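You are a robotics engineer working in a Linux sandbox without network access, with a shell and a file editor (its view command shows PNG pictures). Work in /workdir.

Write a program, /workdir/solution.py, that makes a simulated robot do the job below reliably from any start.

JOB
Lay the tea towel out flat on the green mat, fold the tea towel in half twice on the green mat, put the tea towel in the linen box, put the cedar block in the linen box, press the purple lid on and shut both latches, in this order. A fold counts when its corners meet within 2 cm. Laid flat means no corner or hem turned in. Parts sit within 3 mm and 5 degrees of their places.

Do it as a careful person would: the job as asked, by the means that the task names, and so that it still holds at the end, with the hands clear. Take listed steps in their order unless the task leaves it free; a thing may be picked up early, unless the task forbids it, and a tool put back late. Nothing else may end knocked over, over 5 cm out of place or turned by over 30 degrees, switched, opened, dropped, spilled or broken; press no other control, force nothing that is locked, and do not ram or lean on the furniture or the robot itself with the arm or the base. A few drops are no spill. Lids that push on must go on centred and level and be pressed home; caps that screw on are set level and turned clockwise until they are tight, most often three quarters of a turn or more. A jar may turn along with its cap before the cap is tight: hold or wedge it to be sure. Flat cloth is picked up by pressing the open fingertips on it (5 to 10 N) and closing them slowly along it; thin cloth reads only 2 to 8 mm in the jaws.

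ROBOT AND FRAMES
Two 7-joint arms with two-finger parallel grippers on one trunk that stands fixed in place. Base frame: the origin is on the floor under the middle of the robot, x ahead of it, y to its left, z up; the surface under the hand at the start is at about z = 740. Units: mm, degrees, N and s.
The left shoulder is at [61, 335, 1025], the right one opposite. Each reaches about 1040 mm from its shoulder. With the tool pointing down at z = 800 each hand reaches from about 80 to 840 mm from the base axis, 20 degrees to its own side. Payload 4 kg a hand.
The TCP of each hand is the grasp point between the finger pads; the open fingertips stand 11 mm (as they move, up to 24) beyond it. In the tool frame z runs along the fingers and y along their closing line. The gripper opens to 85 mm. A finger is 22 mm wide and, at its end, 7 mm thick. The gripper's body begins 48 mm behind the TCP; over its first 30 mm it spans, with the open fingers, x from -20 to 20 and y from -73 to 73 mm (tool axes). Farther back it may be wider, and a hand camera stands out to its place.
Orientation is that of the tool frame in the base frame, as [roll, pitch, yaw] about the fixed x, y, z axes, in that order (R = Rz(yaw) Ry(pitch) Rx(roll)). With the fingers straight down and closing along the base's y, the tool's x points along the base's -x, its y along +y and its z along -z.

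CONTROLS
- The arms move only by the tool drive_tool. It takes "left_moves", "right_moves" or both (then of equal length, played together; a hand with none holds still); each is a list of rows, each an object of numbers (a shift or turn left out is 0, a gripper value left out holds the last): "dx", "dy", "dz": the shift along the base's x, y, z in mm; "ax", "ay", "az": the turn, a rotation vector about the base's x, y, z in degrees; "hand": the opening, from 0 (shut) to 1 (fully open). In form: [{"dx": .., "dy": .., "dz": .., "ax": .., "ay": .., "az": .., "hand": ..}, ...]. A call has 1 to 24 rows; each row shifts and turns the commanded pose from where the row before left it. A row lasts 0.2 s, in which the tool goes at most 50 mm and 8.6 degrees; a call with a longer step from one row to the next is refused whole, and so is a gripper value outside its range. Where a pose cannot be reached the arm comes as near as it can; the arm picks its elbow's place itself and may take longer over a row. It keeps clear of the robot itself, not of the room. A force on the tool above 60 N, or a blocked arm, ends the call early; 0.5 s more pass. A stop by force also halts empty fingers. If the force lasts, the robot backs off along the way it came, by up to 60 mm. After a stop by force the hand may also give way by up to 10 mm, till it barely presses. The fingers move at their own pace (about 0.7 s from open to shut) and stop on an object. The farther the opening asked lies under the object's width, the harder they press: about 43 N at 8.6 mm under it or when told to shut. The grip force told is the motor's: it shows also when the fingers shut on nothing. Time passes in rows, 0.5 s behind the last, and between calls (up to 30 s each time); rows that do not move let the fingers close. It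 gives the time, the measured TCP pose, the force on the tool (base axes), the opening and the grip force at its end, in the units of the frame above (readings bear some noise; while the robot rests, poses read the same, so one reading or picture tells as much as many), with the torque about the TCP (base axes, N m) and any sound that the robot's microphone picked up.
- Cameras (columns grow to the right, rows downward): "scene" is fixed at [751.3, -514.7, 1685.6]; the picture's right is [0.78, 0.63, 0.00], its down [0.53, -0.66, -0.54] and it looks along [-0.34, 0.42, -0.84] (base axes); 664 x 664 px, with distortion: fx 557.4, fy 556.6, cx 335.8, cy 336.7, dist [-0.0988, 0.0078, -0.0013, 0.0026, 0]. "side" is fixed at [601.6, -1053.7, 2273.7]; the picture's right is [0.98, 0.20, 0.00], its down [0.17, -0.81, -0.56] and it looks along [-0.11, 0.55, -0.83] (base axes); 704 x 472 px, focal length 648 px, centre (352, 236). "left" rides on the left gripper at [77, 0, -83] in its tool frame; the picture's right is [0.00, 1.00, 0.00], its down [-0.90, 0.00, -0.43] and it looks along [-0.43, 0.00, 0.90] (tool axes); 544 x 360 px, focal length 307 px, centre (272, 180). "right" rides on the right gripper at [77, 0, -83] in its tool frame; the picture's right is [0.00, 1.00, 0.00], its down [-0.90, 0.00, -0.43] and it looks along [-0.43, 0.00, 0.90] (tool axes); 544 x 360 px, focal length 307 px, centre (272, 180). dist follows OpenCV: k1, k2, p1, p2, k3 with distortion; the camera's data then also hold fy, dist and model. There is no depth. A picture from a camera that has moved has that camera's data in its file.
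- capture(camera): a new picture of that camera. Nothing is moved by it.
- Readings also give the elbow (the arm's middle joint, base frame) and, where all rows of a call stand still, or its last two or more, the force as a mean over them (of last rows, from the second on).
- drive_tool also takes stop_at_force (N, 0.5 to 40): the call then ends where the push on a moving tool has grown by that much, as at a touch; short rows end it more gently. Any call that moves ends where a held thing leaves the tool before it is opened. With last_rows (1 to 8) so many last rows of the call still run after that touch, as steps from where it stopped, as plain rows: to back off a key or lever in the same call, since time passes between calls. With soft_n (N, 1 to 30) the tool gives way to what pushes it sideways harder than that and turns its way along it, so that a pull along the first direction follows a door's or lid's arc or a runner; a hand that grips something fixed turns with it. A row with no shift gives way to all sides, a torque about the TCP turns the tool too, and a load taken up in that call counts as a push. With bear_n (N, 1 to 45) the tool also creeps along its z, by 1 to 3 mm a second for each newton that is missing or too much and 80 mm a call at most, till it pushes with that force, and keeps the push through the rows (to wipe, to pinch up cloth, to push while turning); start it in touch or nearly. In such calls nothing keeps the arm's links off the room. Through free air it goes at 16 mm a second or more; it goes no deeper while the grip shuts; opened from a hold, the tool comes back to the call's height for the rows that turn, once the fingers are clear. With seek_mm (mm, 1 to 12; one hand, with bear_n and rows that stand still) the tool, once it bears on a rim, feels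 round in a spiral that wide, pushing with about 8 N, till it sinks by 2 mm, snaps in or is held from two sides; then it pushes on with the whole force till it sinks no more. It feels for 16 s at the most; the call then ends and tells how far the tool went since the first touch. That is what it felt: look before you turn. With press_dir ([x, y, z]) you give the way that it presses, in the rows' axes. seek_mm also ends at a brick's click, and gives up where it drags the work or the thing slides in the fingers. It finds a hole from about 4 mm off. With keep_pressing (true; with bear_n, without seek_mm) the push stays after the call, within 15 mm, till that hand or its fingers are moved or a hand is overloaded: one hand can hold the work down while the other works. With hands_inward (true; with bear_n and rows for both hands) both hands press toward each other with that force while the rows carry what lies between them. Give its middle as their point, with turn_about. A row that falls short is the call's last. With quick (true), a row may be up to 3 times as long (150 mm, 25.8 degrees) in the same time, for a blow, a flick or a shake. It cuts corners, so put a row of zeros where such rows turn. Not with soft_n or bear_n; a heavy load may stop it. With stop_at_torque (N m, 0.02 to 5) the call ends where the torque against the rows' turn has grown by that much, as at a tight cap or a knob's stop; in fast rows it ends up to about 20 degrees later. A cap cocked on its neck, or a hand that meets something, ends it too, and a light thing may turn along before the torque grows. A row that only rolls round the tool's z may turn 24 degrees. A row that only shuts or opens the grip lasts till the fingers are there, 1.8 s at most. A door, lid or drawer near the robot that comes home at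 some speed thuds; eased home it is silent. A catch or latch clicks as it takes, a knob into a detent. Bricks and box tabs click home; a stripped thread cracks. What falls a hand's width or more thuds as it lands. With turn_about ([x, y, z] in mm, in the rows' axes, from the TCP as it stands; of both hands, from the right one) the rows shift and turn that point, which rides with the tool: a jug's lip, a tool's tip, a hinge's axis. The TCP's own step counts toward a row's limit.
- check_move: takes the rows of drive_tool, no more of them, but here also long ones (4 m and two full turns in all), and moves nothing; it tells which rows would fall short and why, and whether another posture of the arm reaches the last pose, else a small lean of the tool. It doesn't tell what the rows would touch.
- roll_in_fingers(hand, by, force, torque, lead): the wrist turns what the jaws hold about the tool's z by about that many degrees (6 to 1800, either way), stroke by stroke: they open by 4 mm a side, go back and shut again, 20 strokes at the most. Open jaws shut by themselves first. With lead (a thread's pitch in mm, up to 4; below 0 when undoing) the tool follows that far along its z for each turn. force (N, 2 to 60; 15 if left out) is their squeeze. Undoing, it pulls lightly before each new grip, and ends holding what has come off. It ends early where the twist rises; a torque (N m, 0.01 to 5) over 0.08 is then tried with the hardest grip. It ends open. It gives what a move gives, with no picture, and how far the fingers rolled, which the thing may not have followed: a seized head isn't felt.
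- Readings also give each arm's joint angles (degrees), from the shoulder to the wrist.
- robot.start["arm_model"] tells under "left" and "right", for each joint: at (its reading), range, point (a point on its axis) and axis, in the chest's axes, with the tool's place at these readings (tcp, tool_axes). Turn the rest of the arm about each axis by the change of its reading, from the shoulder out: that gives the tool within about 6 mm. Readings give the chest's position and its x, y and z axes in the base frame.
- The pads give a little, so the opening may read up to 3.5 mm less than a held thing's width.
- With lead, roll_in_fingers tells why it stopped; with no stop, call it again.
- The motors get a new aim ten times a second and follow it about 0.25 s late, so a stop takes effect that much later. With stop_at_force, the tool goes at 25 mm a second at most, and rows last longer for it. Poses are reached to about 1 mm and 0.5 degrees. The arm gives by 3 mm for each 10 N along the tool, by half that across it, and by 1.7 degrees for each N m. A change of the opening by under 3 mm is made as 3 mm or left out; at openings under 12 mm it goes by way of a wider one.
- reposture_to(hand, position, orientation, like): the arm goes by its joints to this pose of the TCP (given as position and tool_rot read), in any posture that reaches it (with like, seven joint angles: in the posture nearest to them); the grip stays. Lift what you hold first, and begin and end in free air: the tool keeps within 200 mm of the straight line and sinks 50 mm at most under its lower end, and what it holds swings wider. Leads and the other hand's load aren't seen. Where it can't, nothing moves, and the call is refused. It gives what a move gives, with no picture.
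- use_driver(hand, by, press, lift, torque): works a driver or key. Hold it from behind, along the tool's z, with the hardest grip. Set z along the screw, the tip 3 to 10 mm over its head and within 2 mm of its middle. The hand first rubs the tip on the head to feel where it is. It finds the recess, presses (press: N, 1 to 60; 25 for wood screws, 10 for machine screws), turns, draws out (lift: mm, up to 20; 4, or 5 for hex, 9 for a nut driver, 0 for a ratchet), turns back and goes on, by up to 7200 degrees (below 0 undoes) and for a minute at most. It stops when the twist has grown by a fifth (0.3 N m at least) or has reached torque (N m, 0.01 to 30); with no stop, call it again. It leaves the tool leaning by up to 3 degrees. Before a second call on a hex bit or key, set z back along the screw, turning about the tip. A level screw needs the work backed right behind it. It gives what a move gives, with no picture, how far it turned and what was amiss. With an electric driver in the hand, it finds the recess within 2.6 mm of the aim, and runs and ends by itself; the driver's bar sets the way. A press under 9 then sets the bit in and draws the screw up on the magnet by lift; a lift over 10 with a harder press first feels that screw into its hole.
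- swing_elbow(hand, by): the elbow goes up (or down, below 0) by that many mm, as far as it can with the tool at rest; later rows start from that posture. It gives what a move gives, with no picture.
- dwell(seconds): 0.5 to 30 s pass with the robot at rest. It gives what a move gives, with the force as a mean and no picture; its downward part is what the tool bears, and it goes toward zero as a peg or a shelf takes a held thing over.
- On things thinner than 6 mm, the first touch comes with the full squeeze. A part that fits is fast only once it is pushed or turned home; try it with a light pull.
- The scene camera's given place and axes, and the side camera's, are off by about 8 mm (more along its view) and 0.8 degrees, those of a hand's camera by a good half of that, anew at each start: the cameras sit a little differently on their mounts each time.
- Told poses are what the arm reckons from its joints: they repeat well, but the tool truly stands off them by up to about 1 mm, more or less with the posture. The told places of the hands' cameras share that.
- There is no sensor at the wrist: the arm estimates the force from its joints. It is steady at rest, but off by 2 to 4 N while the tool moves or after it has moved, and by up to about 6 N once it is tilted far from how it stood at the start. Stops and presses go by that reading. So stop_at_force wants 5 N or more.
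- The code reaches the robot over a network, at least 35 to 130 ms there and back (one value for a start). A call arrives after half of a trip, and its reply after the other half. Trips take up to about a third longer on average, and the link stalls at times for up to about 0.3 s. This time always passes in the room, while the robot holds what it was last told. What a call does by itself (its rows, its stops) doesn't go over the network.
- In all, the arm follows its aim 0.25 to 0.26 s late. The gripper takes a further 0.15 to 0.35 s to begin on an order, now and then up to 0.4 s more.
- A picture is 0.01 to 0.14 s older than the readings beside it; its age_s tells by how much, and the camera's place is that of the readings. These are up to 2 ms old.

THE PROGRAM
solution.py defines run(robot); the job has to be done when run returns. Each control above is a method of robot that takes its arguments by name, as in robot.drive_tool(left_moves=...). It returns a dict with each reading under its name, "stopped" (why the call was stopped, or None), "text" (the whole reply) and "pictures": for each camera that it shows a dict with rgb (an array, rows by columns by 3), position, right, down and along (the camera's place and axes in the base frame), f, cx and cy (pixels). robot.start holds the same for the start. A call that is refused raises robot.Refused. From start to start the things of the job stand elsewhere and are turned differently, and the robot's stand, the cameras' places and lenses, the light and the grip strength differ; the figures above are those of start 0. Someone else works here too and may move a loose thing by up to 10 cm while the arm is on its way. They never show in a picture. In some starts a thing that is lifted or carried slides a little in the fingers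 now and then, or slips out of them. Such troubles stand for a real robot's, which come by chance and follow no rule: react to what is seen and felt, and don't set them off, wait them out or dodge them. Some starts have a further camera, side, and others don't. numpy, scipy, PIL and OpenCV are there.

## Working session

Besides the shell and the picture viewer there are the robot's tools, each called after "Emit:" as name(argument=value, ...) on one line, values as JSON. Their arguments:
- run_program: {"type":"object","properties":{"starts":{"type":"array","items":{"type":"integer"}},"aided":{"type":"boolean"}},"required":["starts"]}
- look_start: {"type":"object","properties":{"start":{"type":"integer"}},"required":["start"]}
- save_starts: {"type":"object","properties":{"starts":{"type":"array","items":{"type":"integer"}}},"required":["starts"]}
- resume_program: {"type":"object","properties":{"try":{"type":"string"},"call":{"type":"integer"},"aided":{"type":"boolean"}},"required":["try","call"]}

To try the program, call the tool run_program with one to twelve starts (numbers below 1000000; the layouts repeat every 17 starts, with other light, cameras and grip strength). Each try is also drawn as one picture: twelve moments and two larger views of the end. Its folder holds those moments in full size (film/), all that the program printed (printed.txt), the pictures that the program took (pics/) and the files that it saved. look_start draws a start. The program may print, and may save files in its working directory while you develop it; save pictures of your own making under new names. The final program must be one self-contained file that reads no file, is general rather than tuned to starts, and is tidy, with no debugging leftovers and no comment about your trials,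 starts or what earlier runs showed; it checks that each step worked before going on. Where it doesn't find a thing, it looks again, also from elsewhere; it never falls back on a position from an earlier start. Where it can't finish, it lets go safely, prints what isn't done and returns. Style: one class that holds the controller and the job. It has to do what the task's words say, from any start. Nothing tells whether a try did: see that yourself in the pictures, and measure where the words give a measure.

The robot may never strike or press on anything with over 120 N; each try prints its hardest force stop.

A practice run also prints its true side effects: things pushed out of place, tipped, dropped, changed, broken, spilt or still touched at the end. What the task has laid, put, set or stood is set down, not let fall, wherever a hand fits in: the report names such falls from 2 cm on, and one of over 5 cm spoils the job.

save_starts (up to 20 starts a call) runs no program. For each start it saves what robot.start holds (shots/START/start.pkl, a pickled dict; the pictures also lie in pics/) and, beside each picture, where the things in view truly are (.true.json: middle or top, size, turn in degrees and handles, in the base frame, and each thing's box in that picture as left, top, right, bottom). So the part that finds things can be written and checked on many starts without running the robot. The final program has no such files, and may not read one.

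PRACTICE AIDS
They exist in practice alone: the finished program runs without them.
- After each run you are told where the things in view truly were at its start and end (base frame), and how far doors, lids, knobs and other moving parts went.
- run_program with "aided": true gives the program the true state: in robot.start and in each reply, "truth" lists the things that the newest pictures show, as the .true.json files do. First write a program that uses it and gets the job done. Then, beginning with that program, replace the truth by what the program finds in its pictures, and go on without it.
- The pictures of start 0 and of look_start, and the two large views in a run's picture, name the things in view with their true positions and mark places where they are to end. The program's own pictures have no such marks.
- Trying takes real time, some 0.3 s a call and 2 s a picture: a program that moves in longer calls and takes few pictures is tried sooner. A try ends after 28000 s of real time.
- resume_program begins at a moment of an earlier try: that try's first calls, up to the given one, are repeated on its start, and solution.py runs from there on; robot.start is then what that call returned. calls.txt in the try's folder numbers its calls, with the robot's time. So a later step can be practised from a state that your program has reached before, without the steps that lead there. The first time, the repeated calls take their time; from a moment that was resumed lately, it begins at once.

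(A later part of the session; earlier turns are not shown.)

```bash
cd /workdir && ls && cat mk.sh && wc -l src/*.py dev/*.py | tail -60 && cat src/00_head.py src/10_arms.py
```

```text
__pycache__
dev
mk.sh
pics
runs
shots
show_starts.py
solution.py
src
start0
v
vis.py
#!/bin/sh
cd /workdir; cat src/[0-8]*.py dev/devjob.py dev/$1.py > solution.py; python3 -m py_compile solution.py; date
    94 src/00_head.py
   145 src/10_arms.py
   132 src/20_eyes.py
    79 src/30_mat.py
    44 src/40_towelsee.py
   167 src/50_towel.py
   136 src/60_things.py
    71 src/70_pack.py
   186 src/75_lid.py
   128 dev/base.py
     3 dev/caps.py
    28 dev/col.py
    48 dev/devjob.py
    27 dev/e1.py
    41 dev/e10.py
    47 dev/e11.py
    42 dev/e12.py
    74 dev/e13.py
    70 dev/e14.py
    73 dev/e15.py
    84 dev/e16.py
    87 dev/e17.py
   108 dev/e18.py
    51 dev/e19.py
    22 dev/e2.py
    59 dev/e20.py
    62 dev/e21.py
    59 dev/e22.py
    73 dev/e23.py
    78 dev/e24.py
    90 dev/e25.py
    85 dev/e26.py
    94 dev/e27.py
    88 dev/e28.py
    89 dev/e29.py
    45 dev/e3.py
    91 dev/e30.py
    22 dev/e31.py
    39 dev/e33.py
    13 dev/e34.py
     8 dev/e35.py
     8 dev/e36.py
    17 dev/e4.py
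    35 dev/e5.py
    51 dev/e7.py
    46 dev/e8.py
    25 dev/e9.py
    76 dev/lib8.py
    69 dev/lib9.py
    33 dev/off.py
    25 dev/sh.py
    13 dev/t1.py
    12 dev/t_lid.py
    22 dev/t_things.py
    15 dev/tv.py
  3429 total
"""Spreads and folds a tea towel, packs it into the linen box with a cedar block and latches the lid.

A pose is an array [x, y, z, yaw, lean_x, lean_y]. With yaw 0 the fingers close along the base's y
and the hand camera looks ahead; the lean (degrees) tips the fingers from straight down toward x and y.
Pictures are judged by their tone: warmth (log R/B), greenness and log brightness, all against the table.
"""
import itertools
import math

import cv2
import numpy as np
from scipy import ndimage
from scipy.optimize import least_squares
from scipy.spatial.transform import Rotation

SIDE = {'left': 1, 'right': -1}
TABLE_Z = 740.0
MAT_Z = TABLE_Z + 3
MAT_SIZE = (320.0, 450.0)
CAMERA_AT = np.array([77.0, 0.0, -83.0])
CAMERA_DIP = 25.5
UPPER_ARM, FOREARM, WRIST_TO_TCP = 420.8, 314.4, 309.5
PINCH_WIDTH, PINCH_DEPTH, PINCH_HEIGHT = 36.0, 28.0, 22.0
LONGEST_SPAN = 440.0
BLOCK_SIZE = (50.0, 30.0, 18.0)
LID_SIZE, LID_ROUNDING, HANDLE_SIZE, HANDLE_HEIGHT = (290.0, 220.0), 42.0, (124.0, 26.0), 13.5
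RIM_Z, LID_HOME_Z, LATCH_Z = TABLE_Z + 70, TABLE_Z + 71, TABLE_Z + 45
LATCH_REACH, LATCH_SHUT = 181.0, 156.0


class Unfinished(Exception):
    """A step of the job could not be done."""


def unit(v):
    v = np.asarray(v, float)
    return v / (np.linalg.norm(v) + 1e-12)


def norm(v):
    return float(np.linalg.norm(v))


def heading(v):
    return math.degrees(math.atan2(v[1], v[0]))


def toward(degrees):
    return np.array([math.cos(math.radians(degrees)), math.sin(math.radians(degrees))])


def wrap(degrees, period=360.0):
    return (degrees + period / 2) % period - period / 2


def turn2(degrees):
    return np.column_stack([toward(degrees), toward(degrees + 90)])


def tool_axes(yaw, lean):
    tip = Rotation.from_rotvec([lean[1], -lean[0], 0], degrees=True)
    return (tip * Rotation.from_euler('z', yaw, degrees=True)).as_matrix() @ np.diag([-1.0, 1.0, -1.0])


def other(hand):
    return 'right' if hand == 'left' else 'left'


def finger_length(width):
    """How far the fingertips stand beyond the TCP at an opening."""
    return float(np.interp(width, (0, 20, 36, 44, 60, 85), (24.1, 23.9, 22.8, 21.8, 19, 11)))


def shifted(pose, dx=0.0, dy=0.0, dz=0.0):
    return pose + [dx, dy, dz, 0, 0, 0]


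class Job:
    """The controller of both arms, the eyes, and the steps of the job."""

    def __init__(self, robot):
        self.robot = robot
        self.now = robot.start
        self.shoulder = {hand: np.add(robot.start['arm_model'][hand]['point'][1], robot.start['chest position'])
                         for hand in SIDE}
        self.white = {}
        self.mount_error = {}
        self.mat = None
        self.mat_size = np.array(MAT_SIZE)
        self.places = {}

    def say(self, *words):
        print(*words)

    # ---------------------------------------------------------------- arms

    def pose(self, hand):
        """The measured pose, with the yaw counted as the wrist is wound."""
        place = np.array(self.now[hand + '_position'], float)
        axes = Rotation.from_euler('xyz', self.now[hand + '_tool_rot'], degrees=True).as_matrix()
        lean = unit(axes[:2, 2]) * math.degrees(math.acos(min(1.0, -axes[2, 2])))
        yaw = -heading(tool_axes(0, lean).T @ axes[:, 0])
        wound = self.bearing(hand, place) + SIDE[hand] * (180 - self.now[hand + '_joint angles'][6])
        return np.r_[place, wound + wrap(yaw - wound), lean]

    def opening(self, hand):
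        return self.now[hand + '_gripper_width']

    def force(self, hand):
        return np.array(self.now[hand + '_ft_force'], float)

    def bearing(self, hand, place):
        return heading(np.asarray(place)[:2] - self.shoulder[hand][:2])

    def winding(self, hand, place, yaw):
        """How far the wrist stands from the middle of its range at this yaw."""
        return wrap(yaw - self.bearing(hand, place) - SIDE[hand] * 175)

    def reaches(self, hand, place, lean):
        fingers = tool_axes(0, lean)[:, 2]
        span = np.asarray(place) - WRIST_TO_TCP * fingers - self.shoulder[hand]
        length = norm(span)
        if not 258 < length < 718:
            return False
        rise = math.atan2(span[2], norm(span[:2])) - math.acos(
            (length ** 2 + FOREARM ** 2 - UPPER_ARM ** 2) / (2 * length * FOREARM))
        forearm = np.r_[unit(span[:2]) * math.cos(rise), math.sin(rise)]
        return forearm @ fingers > math.cos(math.radians(110))

    def least_lean(self, hand, place, way=None, most=60):
        """The smallest lean along `way` with which the hand reaches the place, or None."""
        way = toward(self.bearing(hand, place)) if way is None else way
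        for degrees in sorted(range(-most, most + 1, 2), key=abs):
            if self.reaches(hand, place, way * degrees):
                return way * degrees
        return None

    def aim(self, hand, place, yaw, lean=None):
        """A pose at the place; without a lean it leans as little as the arm's reach allows."""
        if lean is None:
            lean = self.least_lean(hand, place)
        if lean is None:
            raise Unfinished('a place is out of reach')
        return np.r_[place, self.bearing(hand, place) + SIDE[hand] * 175 + self.winding(hand, place, yaw), lean]

    def drive(self, rows, **options):
        """Plays rows, given by hand; tells whether they ran to their end."""
        for first in range(0, len(next(iter(rows.values()))), 24):
            moves = {hand + '_moves': part[first:first + 24] for hand, part in rows.items()}
            self.now = self.robot.drive_tool(**moves, **options)
            if self.now['stopped']:
                return False
        return True

    def move(self, ways, opening=None, step=45.0, settle=0, **options):
        """Moves hands together through their poses; tells whether they all arrived."""
        ways = {hand: np.atleast_2d(np.array(way, float)) for hand, way in ways.items()}
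        paths = {hand: [self.pose(hand)] for hand in ways}
        for leg in range(max(map(len, ways.values()))):
            change = {hand: way[min(leg, len(way) - 1)] - paths[hand][-1] for hand, way in ways.items()}
            count = max(math.ceil(max(norm(c[:3]) / step, norm(c[3:]) / 8, 0.01)) for c in change.values())
            for hand, path in paths.items():
                path += [path[-1] + change[hand] * (k + 1) / count for k in range(count)]
        rows = {}
        for hand, path in paths.items():
            rows[hand] = [self.row(a, b) for a, b in zip(path, path[1:])] + [{} for _ in range(settle)]
            width = opening.get(hand) if isinstance(opening, dict) else opening
            if width is not None:
                rows[hand][0]['hand'] = min(1.0, width / 85)
        if not self.drive(rows, **options):
            return False
        errors = [self.pose(hand) - way[-1] for hand, way in ways.items()]
        return all(norm(e[:3]) < 10 and norm(e[3:]) < 5 for e in errors)

    @staticmethod
    def row(a, b):
        turn = Rotation.from_matrix(tool_axes(b[3], b[4:]) @ tool_axes(a[3], a[4:]).T).as_rotvec(degrees=True)
        return dict(zip(('dx', 'dy', 'dz', 'ax', 'ay', 'az'), map(float, (*(b - a)[:3], *turn))))

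    def travel(self, ways, **options):
        """Moves through free air; a hand that falls short is sent on once more."""
        if self.move(ways, **options):
            return True
        ends = {hand: np.atleast_2d(way)[-1] for hand, way in ways.items()}
        return all([self.move({hand: end}) for hand, end in ends.items()])

    def lift(self, hands, height, **options):
        return self.move({hand: shifted(self.pose(hand), dz=height) for hand in hands}, **options)

    def grip(self, hands, width):
        self.drive({hand: [{'hand': min(1.0, width / 85)}] for hand in hands})

    def rest_pose(self, hand):
        """A pose out at the side that leaves room for the other arm."""
        return self.aim(hand, [370, SIDE[hand] * 600, TABLE_Z + 290], SIDE[hand] * 200, (10, SIDE[hand] * 8))

    def above(self, hand, pose, height):
        """A pose over the given one, drawn toward the middle of the arm's reach as far as that asks."""
        over = shifted(pose, dz=height)
        way = toward(self.bearing(hand, pose)) * (-10 if norm(pose[:2] - self.shoulder[hand][:2]) > 400 else 10)
        for _ in range(15):
            if not self.reaches(hand, over[:3], over[4:]):
                over[:2] += way
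        return over

    def level(self, hand):
        """The pose that the hand has, lifted to a height at which it clears all that is on the table."""
        pose = self.pose(hand)
        return self.above(hand, pose, max(0.0, TABLE_Z + 150 - pose[2]))

    def go(self, poses, loaded=False, **options):
        """Takes hands to poses over all that is on the table. A hand without a pose makes room."""
        poses = {hand: poses.get(hand, self.rest_pose(hand)) for hand in SIDE}
        arrived = self.travel({hand: [self.level(hand), pose] for hand, pose in poses.items()}, **options)
        for hand, pose in poses.items():
            if self.now[hand + '_joint angles'][1] < -20 and not loaded:
                self.unwind(hand, self.above(hand, pose, max(0.0, TABLE_Z + 230 - pose[2])))
                arrived = self.travel({hand: pose})
        return arrived

    def at_tip(self, hand, tip, yaw, lean, width):
        """The pose that puts the point between the fingertips at `tip`."""
        return self.aim(hand, np.asarray(tip, float) - finger_length(width) * tool_axes(yaw, lean)[:, 2], yaw, lean)

    def nearer_hand(self, place):
        return 'left' if place[1] > -60 else 'right'

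    def unwind(self, hand, pose):
        """Takes the arm to a pose in its working posture: elbow up and ahead, the wrist wound as the yaw says."""
        self.travel({hand: self.above(hand, self.pose(hand), max(0.0, pose[2] - self.pose(hand)[2]))})
        turn = Rotation.from_matrix(tool_axes(pose[3], pose[4:])).as_euler('xyz', degrees=True)
        like = [-SIDE[hand] * self.bearing(hand, pose), 25, 0, 100, 0, 70, 5 - SIDE[hand] * self.winding(hand, pose, pose[3])]
        self.say('unwind', hand, self.now[hand + '_joint angles'], like)
        try:
            self.now = self.robot.reposture_to(hand=hand, position=pose[:3].tolist(), orientation=turn.tolist(), like=like)
        except self.robot.Refused:
            self.say('refused')
            self.travel({hand: pose})
        self.say('unwound', self.now[hand + '_joint angles'])
```

```bash
cd /workdir && cat src/20_eyes.py src/30_mat.py src/40_towelsee.py
```

```text
    # ---------------------------------------------------------------- eyes

    def view_pose(self, hand, point, height, yaw, tilt=0.0):
        """The pose from which the hand's camera, `height` above the point, sees it clear of the fingers."""
        lean = toward(yaw) * (tilt - CAMERA_DIP)
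        back = toward(yaw) * height * math.tan(math.radians(10 - tilt))
        camera = np.asarray(point, float) + np.r_[back, height]
        return self.aim(hand, camera - tool_axes(yaw, lean) @ CAMERA_AT, yaw, lean)

    def shoot(self, camera):
        return self.develop(camera, self.robot.capture(camera=camera)['pictures'][camera])

    def develop(self, camera, picture):
        """Adds the tone to a picture, and the mask of the pixels that the fingers leave free."""
        log = np.log(cv2.GaussianBlur(picture['rgb'].astype(np.float32), (0, 0), 0.7) + 4)
        tone = np.dstack([log[..., 0] - log[..., 2], log[..., 1] - (log[..., 0] + log[..., 2]) / 2, log.mean(2)])
        picture = dict(picture, camera=camera, tone=tone, free=np.ones(tone.shape[:2], np.uint8))
        if camera in SIDE:
            pose, half = self.pose(camera), self.opening(camera) / 2
            axes = tool_axes(pose[3], pose[4:])
            for side in (-1, 1):
                for block in ([(15, -4, 13, 27), (15, -4, 16, -20)], [(22, -2, 24, -12), (22, -half, 72 - half, -50)]):
                    corners = [[x, side * (half + y), z] for reach, *ys, z in block for x in (-reach, reach) for y in ys]
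                    outline = self.project(picture, pose[:3] + np.array(corners) @ axes.T)
                    cv2.fillConvexPoly(picture['free'], cv2.convexHull(outline.astype(np.int32)), 0)
        if camera not in self.white:
            pale = tone[(np.abs(tone[..., 0]) < 0.25) & (np.abs(tone[..., 1]) < 0.1) & (tone[..., 2] > 4)]
            self.white[camera] = np.median(pale, 0) if len(pale) > 500 else np.array([0, 0, 4.7])
        return picture

    def camera_frame(self, picture):
        """The camera's place and axes, set right by the measured error of its mount."""
        axes = np.column_stack([picture['right'], picture['down'], picture['along']])
        error = self.mount_error.get(picture['camera'], np.zeros(6))
        return picture['position'] + axes @ error[:3], axes @ Rotation.from_rotvec(error[3:], degrees=True).as_matrix()

    @staticmethod
    def lens(picture):
        matrix = np.array([[picture['f'], 0, picture['cx'] - 0.5],
                           [0, picture.get('fy', picture['f']), picture['cy'] - 0.5], [0, 0, 1]])
        return matrix, np.array(picture.get('dist', np.zeros(5)), float)

    def project(self, picture, points):
        place, axes = self.camera_frame(picture)
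        seen = (np.reshape(points, (-1, 3)) - place) @ axes
        x, y = np.clip(seen[:, :2] / np.maximum(seen[:, 2:], 1e-3), -1.5, 1.5).T
        matrix, (k1, k2, p1, p2, k3) = self.lens(picture)
        r2 = x * x + y * y
        gain = 1 + r2 * (k1 + r2 * (k2 + r2 * k3))
        bent = np.column_stack([x * gain + 2 * p1 * x * y + p2 * (r2 + 2 * x * x),
                                y * gain + p1 * (r2 + 2 * y * y) + 2 * p2 * x * y])
        return bent * np.diag(matrix)[:2] + matrix[:2, 2]

    def rays(self, picture, pixels):
        flat = cv2.undistortPoints(np.reshape(pixels, (-1, 1, 2)).astype(float), *self.lens(picture))[:, 0]
        return np.column_stack([flat, np.ones(len(flat))]) @ self.camera_frame(picture)[1].T

    def on_plane(self, picture, pixels, z):
        """Where the rays of the pixels meet the level plane at z."""
        place, rays = self.camera_frame(picture)[0], self.rays(picture, pixels)
        return (place + rays * ((z - place[2]) / rays[:, 2:]))[:, :2]

    def sample(self, picture, xy, z):
        """The tone at points (an array of rows by columns by 2) of a level plane, and which of them are in view."""
        pixels = self.project(picture, np.dstack([xy, np.full(xy.shape[:2], z)]))
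        pixels = pixels.reshape(xy.shape).astype(np.float32)
        tone = cv2.remap(picture['tone'], pixels, None, cv2.INTER_LINEAR, borderMode=cv2.BORDER_REPLICATE)
        seen = cv2.remap(picture['free'], pixels, None, cv2.INTER_NEAREST) > 0
        return tone - self.white[picture['camera']], seen

    @staticmethod
    def grid(middle, half, pitch=1.0):
        """Points of the plane round the middle; the first index runs along x, the second along y."""
        xs, ys = (m + np.arange(-h, h + pitch / 2, pitch) for m, h in zip(middle, half))
        return np.dstack(np.meshgrid(xs, ys, indexing='ij'))

    @staticmethod
    def shows(kind, tone):
        """Which points have the colour of that kind of thing."""
        warm, green, bright = np.moveaxis(tone, -1, 0)
        if kind == 'mat':
            return (green > 0.14) & (warm < 0) & (warm > -0.45)
        if kind == 'stripe':
            return (warm < -0.4) & (np.abs(green) < 0.15) & (bright > -1.9)
        if kind == 'linen':
            return (warm > 0.04) & (warm < 0.25) & (np.abs(green) < 0.08) & (bright > -1.2)
        if kind == 'lid':
            return (green < -0.085) & (warm < -0.05) & (bright > -1.9)
        if kind == 'purple':
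            return (green < -0.3) & (warm < -0.1)
        if kind == 'cedar':
            return (warm > 0.4) & (green < 0.05) & (green > -0.2) & (bright > -1.9)
        return (warm > 0.5) & (green > 0.3)

    @staticmethod
    def blobs(mask, clean=3):
        """The connected parts of a mask, largest first."""
        mask = cv2.morphologyEx(mask.astype(np.uint8), cv2.MORPH_OPEN, np.ones((clean, clean), np.uint8))
        count, labels, stats, _ = cv2.connectedComponentsWithStats(mask)
        return [labels == k for k in sorted(range(1, count), key=lambda k: -stats[k, cv2.CC_STAT_AREA])[:12]]

    @staticmethod
    def rectangle(points):
        """Middle, heading of the long side, and (long, short) size of the tightest rectangle round the points."""
        middle, size, angle = cv2.minAreaRect(points.astype(np.float32))
        return np.array(middle), wrap(angle + 90 * (size[1] > size[0]), 180), np.sort(size)[::-1]

    def edge_pixels(self, picture, points, normals, z, channel, levels, reach):
        """Pixels on an edge near the points: going along the normals, a channel of the tone passes from
        about levels[0] to about levels[1]. Returns them with the indices of their points."""
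        steps = np.arange(-reach - 5, reach + 5.1, 0.5)
        tone, seen = self.sample(picture, points[:, None] + normals[:, None] * steps[:, None], z)
        share = (tone[..., channel] - levels[0]) / (levels[1] - levels[0])
        found, kept = [], []
        for k in np.flatnonzero(seen.all(1)):
            jump = np.convolve(share[k], np.r_[np.ones(8), 0, -np.ones(8)] / 8, 'same')
            at = 10 + int(np.argmax(jump[10:-10]))
            inner, outer = tone[k, at - 10:at - 5], tone[k, at + 6:at + 11]
            if abs(share[k, at - 10:at - 5].mean()) > 0.35 or abs(share[k, at + 6:at + 11].mean() - 1) > 0.35:
                continue
            low, high = self.linear(inner).mean(0), self.linear(outer).mean(0)
            mix = (self.linear(tone[k, at - 6:at + 7]) - low) @ (high - low) / norm(high - low) ** 2
            found.append(points[k] + normals[k] * (steps[at] + 0.5 * (6.5 - np.clip(mix, 0, 1).sum())))
            kept.append(k)
        found = np.reshape(found, (-1, 2))
        return self.project(picture, np.column_stack([found, np.full(len(found), z)])), np.array(kept, int)

    @staticmethod
    def linear(tone):
        """Red, green and blue of a tone."""
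        return np.exp(tone @ np.array([[0.5, 0, -0.5], [-1 / 3, 2 / 3, -1 / 3], [1, 1, 1]]))

    # ---------------------------------------------------------------- the mat, and the cameras' mounts

    def on_mat(self, x, y, z=0.0):
        """The place that lies at x, y from the mat's middle, along its sides, and z over it."""
        return np.r_[self.mat[:2] + turn2(self.mat[2]) @ [x, y], MAT_Z + z]

    def mat_coordinates(self, xy):
        return (np.asarray(xy)[..., :2] - self.mat[:2]) @ turn2(self.mat[2])

    def spot_mat(self, pictures):
        xy = self.grid((500, 0), (400, 600), 4)
        green = np.zeros(xy.shape[:2], bool)
        for picture in pictures:
            tone, seen = self.sample(picture, xy, MAT_Z)
            green |= self.shows('mat', tone) & seen
        for blob in self.blobs(green)[:1]:
            middle, angle, size = self.rectangle(xy[blob])
            if np.all(np.abs(size[::-1] - MAT_SIZE) < 60):
                return np.r_[middle, wrap(angle - 90, 180)]
        return None

    def find_mat(self):
        pictures = [self.develop(camera, picture) for camera, picture in self.robot.start['pictures'].items()]
        self.mat = self.spot_mat(pictures)
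        self.first_pictures = pictures
        for hand in SIDE:
            if self.now[hand + '_joint angles'][6] < 0:
                self.unwind(hand, self.aim(hand, [400, SIDE[hand] * 430, TABLE_Z + 270], SIDE[hand] * 180))
        for x in (420, 320, 540):
            if self.mat is None:
                self.travel({hand: self.view_pose(hand, [x, side * 220, MAT_Z], 440, 180) for hand, side in SIDE.items()})
                self.mat = self.spot_mat([self.shoot(hand) for hand in SIDE])
        if self.mat is None:
            raise Unfinished('the green mat was not found')

    def calibrate(self):
        """Looks at the mat's edges from several sides and fits its place and the errors of both camera mounts."""
        pictures = []
        for x, y, height, yaw, tilt in ((50, 210, 330, 30, 25), (0, 190, 300, 95, 0), (0, 240, 420, 180, 0),
                                        (0, 170, 260, 250, 25)):
            self.travel({hand: self.view_pose(hand, self.on_mat(x, side * y), height, side * yaw, tilt)
                         for hand, side in SIDE.items()}, opening=0)
            pictures += [self.shoot(hand) for hand in SIDE]
        for reach in (30, 8, 4):
            self.fit_mat(pictures, reach)
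        for hand in SIDE:
            ring = self.mat_edge(12)[0][None]
            samples = [self.sample(picture, ring, TABLE_Z) for picture in pictures if picture['camera'] == hand]
            self.white[hand] = self.white[hand] + np.median(np.vstack([tone[seen] for tone, seen in samples]), 0)

    def mat_edge(self, outside=0.0):
        """Points round the mat, their outward normals, and the same normals in the mat's axes."""
        points, normals = [], []
        for normal in np.array([[1, 0], [-1, 0], [0, 1], [0, -1]]):
            across = np.abs(normal[::-1])
            for place in np.arange(12 - across @ self.mat_size / 2, across @ self.mat_size / 2 - 12, 10):
                points.append(normal * (self.mat_size / 2 + outside) + across * place)
                normals.append(normal)
        turn = turn2(self.mat[2]).T
        return self.mat[:2] + np.array(points) @ turn, np.array(normals) @ turn, np.array(normals)

    def fit_mat(self, pictures, reach):
        points, normals, sides = self.mat_edge()
        edges = [(picture, *self.edge_pixels(picture, points, normals, MAT_Z, 1, (0.27, 0), reach))
                 for picture in pictures]
        edges = [edge for edge in edges if len(edge[2])]
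        if sum(len(kept) for _, _, kept in edges) < 100:
            raise Unfinished("the mat's edges do not show")

        def misses(guess):
            self.mat, self.mat_size = guess[:3], guess[3:5]
            self.mount_error = dict(zip(SIDE, guess[5:].reshape(2, 6)))
            off = [((self.mat_coordinates(self.on_plane(picture, pixels, MAT_Z)) - sides[kept] * self.mat_size / 2)
                    * sides[kept]).sum(1) for picture, pixels, kept in edges]
            return np.concatenate(off + [self.mat_size - MAT_SIZE, guess[5:] * np.tile(np.repeat([0.3, 3], 3), 2)])

        first = np.r_[self.mat, self.mat_size, *(self.mount_error.get(hand, np.zeros(6)) for hand in SIDE)]
        self.misfit = misses(least_squares(misses, first, loss='soft_l1', x_scale='jac').x)

    # ---------------------------------------------------------------- seeing the towel

    def see_towel(self, picture, middle, half, z):
        """The towel's outline in a picture, as a dict of its maps, its area and its tips; None if it isn't there."""
        xy = self.grid(middle, half)
        tone, seen = self.sample(picture, xy, z)
        over_mat = np.all(np.abs(self.mat_coordinates(xy)) < self.mat_size / 2 - 4, axis=-1)
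        stripe = self.shows('stripe', tone) & seen
        smooth = cv2.GaussianBlur(tone, (0, 0), 1.2)
        cloth = np.where(over_mat, (tone[..., 1] < 0.12) & (tone[..., 1] > -0.15), self.shows('linen', smooth) | stripe) & seen
        cloth = cv2.morphologyEx(cloth.astype(np.uint8), cv2.MORPH_CLOSE, cv2.getStructuringElement(cv2.MORPH_ELLIPSE, (9, 9)))
        parts = [part for part in self.blobs(cloth) if part.sum() > 6000 and (part & stripe).sum() > 200]
        if not parts:
            return None
        cloth = ndimage.binary_fill_holes(parts[0])
        outline = max(cv2.findContours(cloth.astype(np.uint8), cv2.RETR_EXTERNAL, cv2.CHAIN_APPROX_NONE)[0], key=len)[:, 0, ::-1]
        seen[[0, -1]] = seen[:, [0, -1]] = False
        stripe = cv2.morphologyEx((stripe & cloth).astype(np.uint8), cv2.MORPH_OPEN, np.ones((2, 2), np.uint8))
        towel = dict(xy=xy, cloth=cloth, area=float(cloth.sum()), middle=xy[cloth].mean(0), outline=xy[tuple(outline.T)],
                     to_stripe=ndimage.distance_transform_edt(stripe == 0)[tuple(outline.T)],
                     hidden=ndimage.distance_transform_edt(seen)[tuple(outline.T)] < 4)
        towel['tips'] = self.tips(towel)
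        return towel

    def tips(self, towel):
        """The sharp points of the outline, best first. Each has its place, the way into the cloth, its angle,
        and a score that is high where it looks like a corner: white, at a hem's width from the stripes."""
        line = ndimage.gaussian_filter1d(towel['outline'], 1.5, axis=0, mode='wrap')
        run = np.r_[0, np.cumsum(np.linalg.norm(np.diff(line, axis=0, append=line[:1]), axis=1))]

        def along(distance):
            return np.column_stack([np.interp(run[:-1] + distance, run[:-1], line[:, k], period=run[-1]) for k in (0, 1)])

        ahead, behind = along(24) - line, along(-24) - line
        turning = np.sign(np.sum(line[:, 0] * np.roll(line[:, 1], -1) - line[:, 1] * np.roll(line[:, 0], -1)))
        angle = np.degrees(turning * (np.arctan2(*behind.T[::-1]) - np.arctan2(*ahead.T[::-1]))) % 360
        sharpest = (angle == ndimage.minimum_filter1d(angle, 31, mode='wrap')) & (angle < 135) & ~towel['hidden']
        found = []
        for k in np.flatnonzero(sharpest):
            hem = towel['to_stripe'][k]
            score = np.interp(angle[k], (100, 140), (1, 0)) * np.interp(hem, (5, 20, 33, 50), (0.1, 1, 1, 0.1))
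            found.append(dict(place=line[k], inward=unit(unit(ahead[k]) + unit(behind[k])), angle=angle[k], hem=hem, score=score))
        return sorted(found, key=lambda tip: -tip['score'])
```

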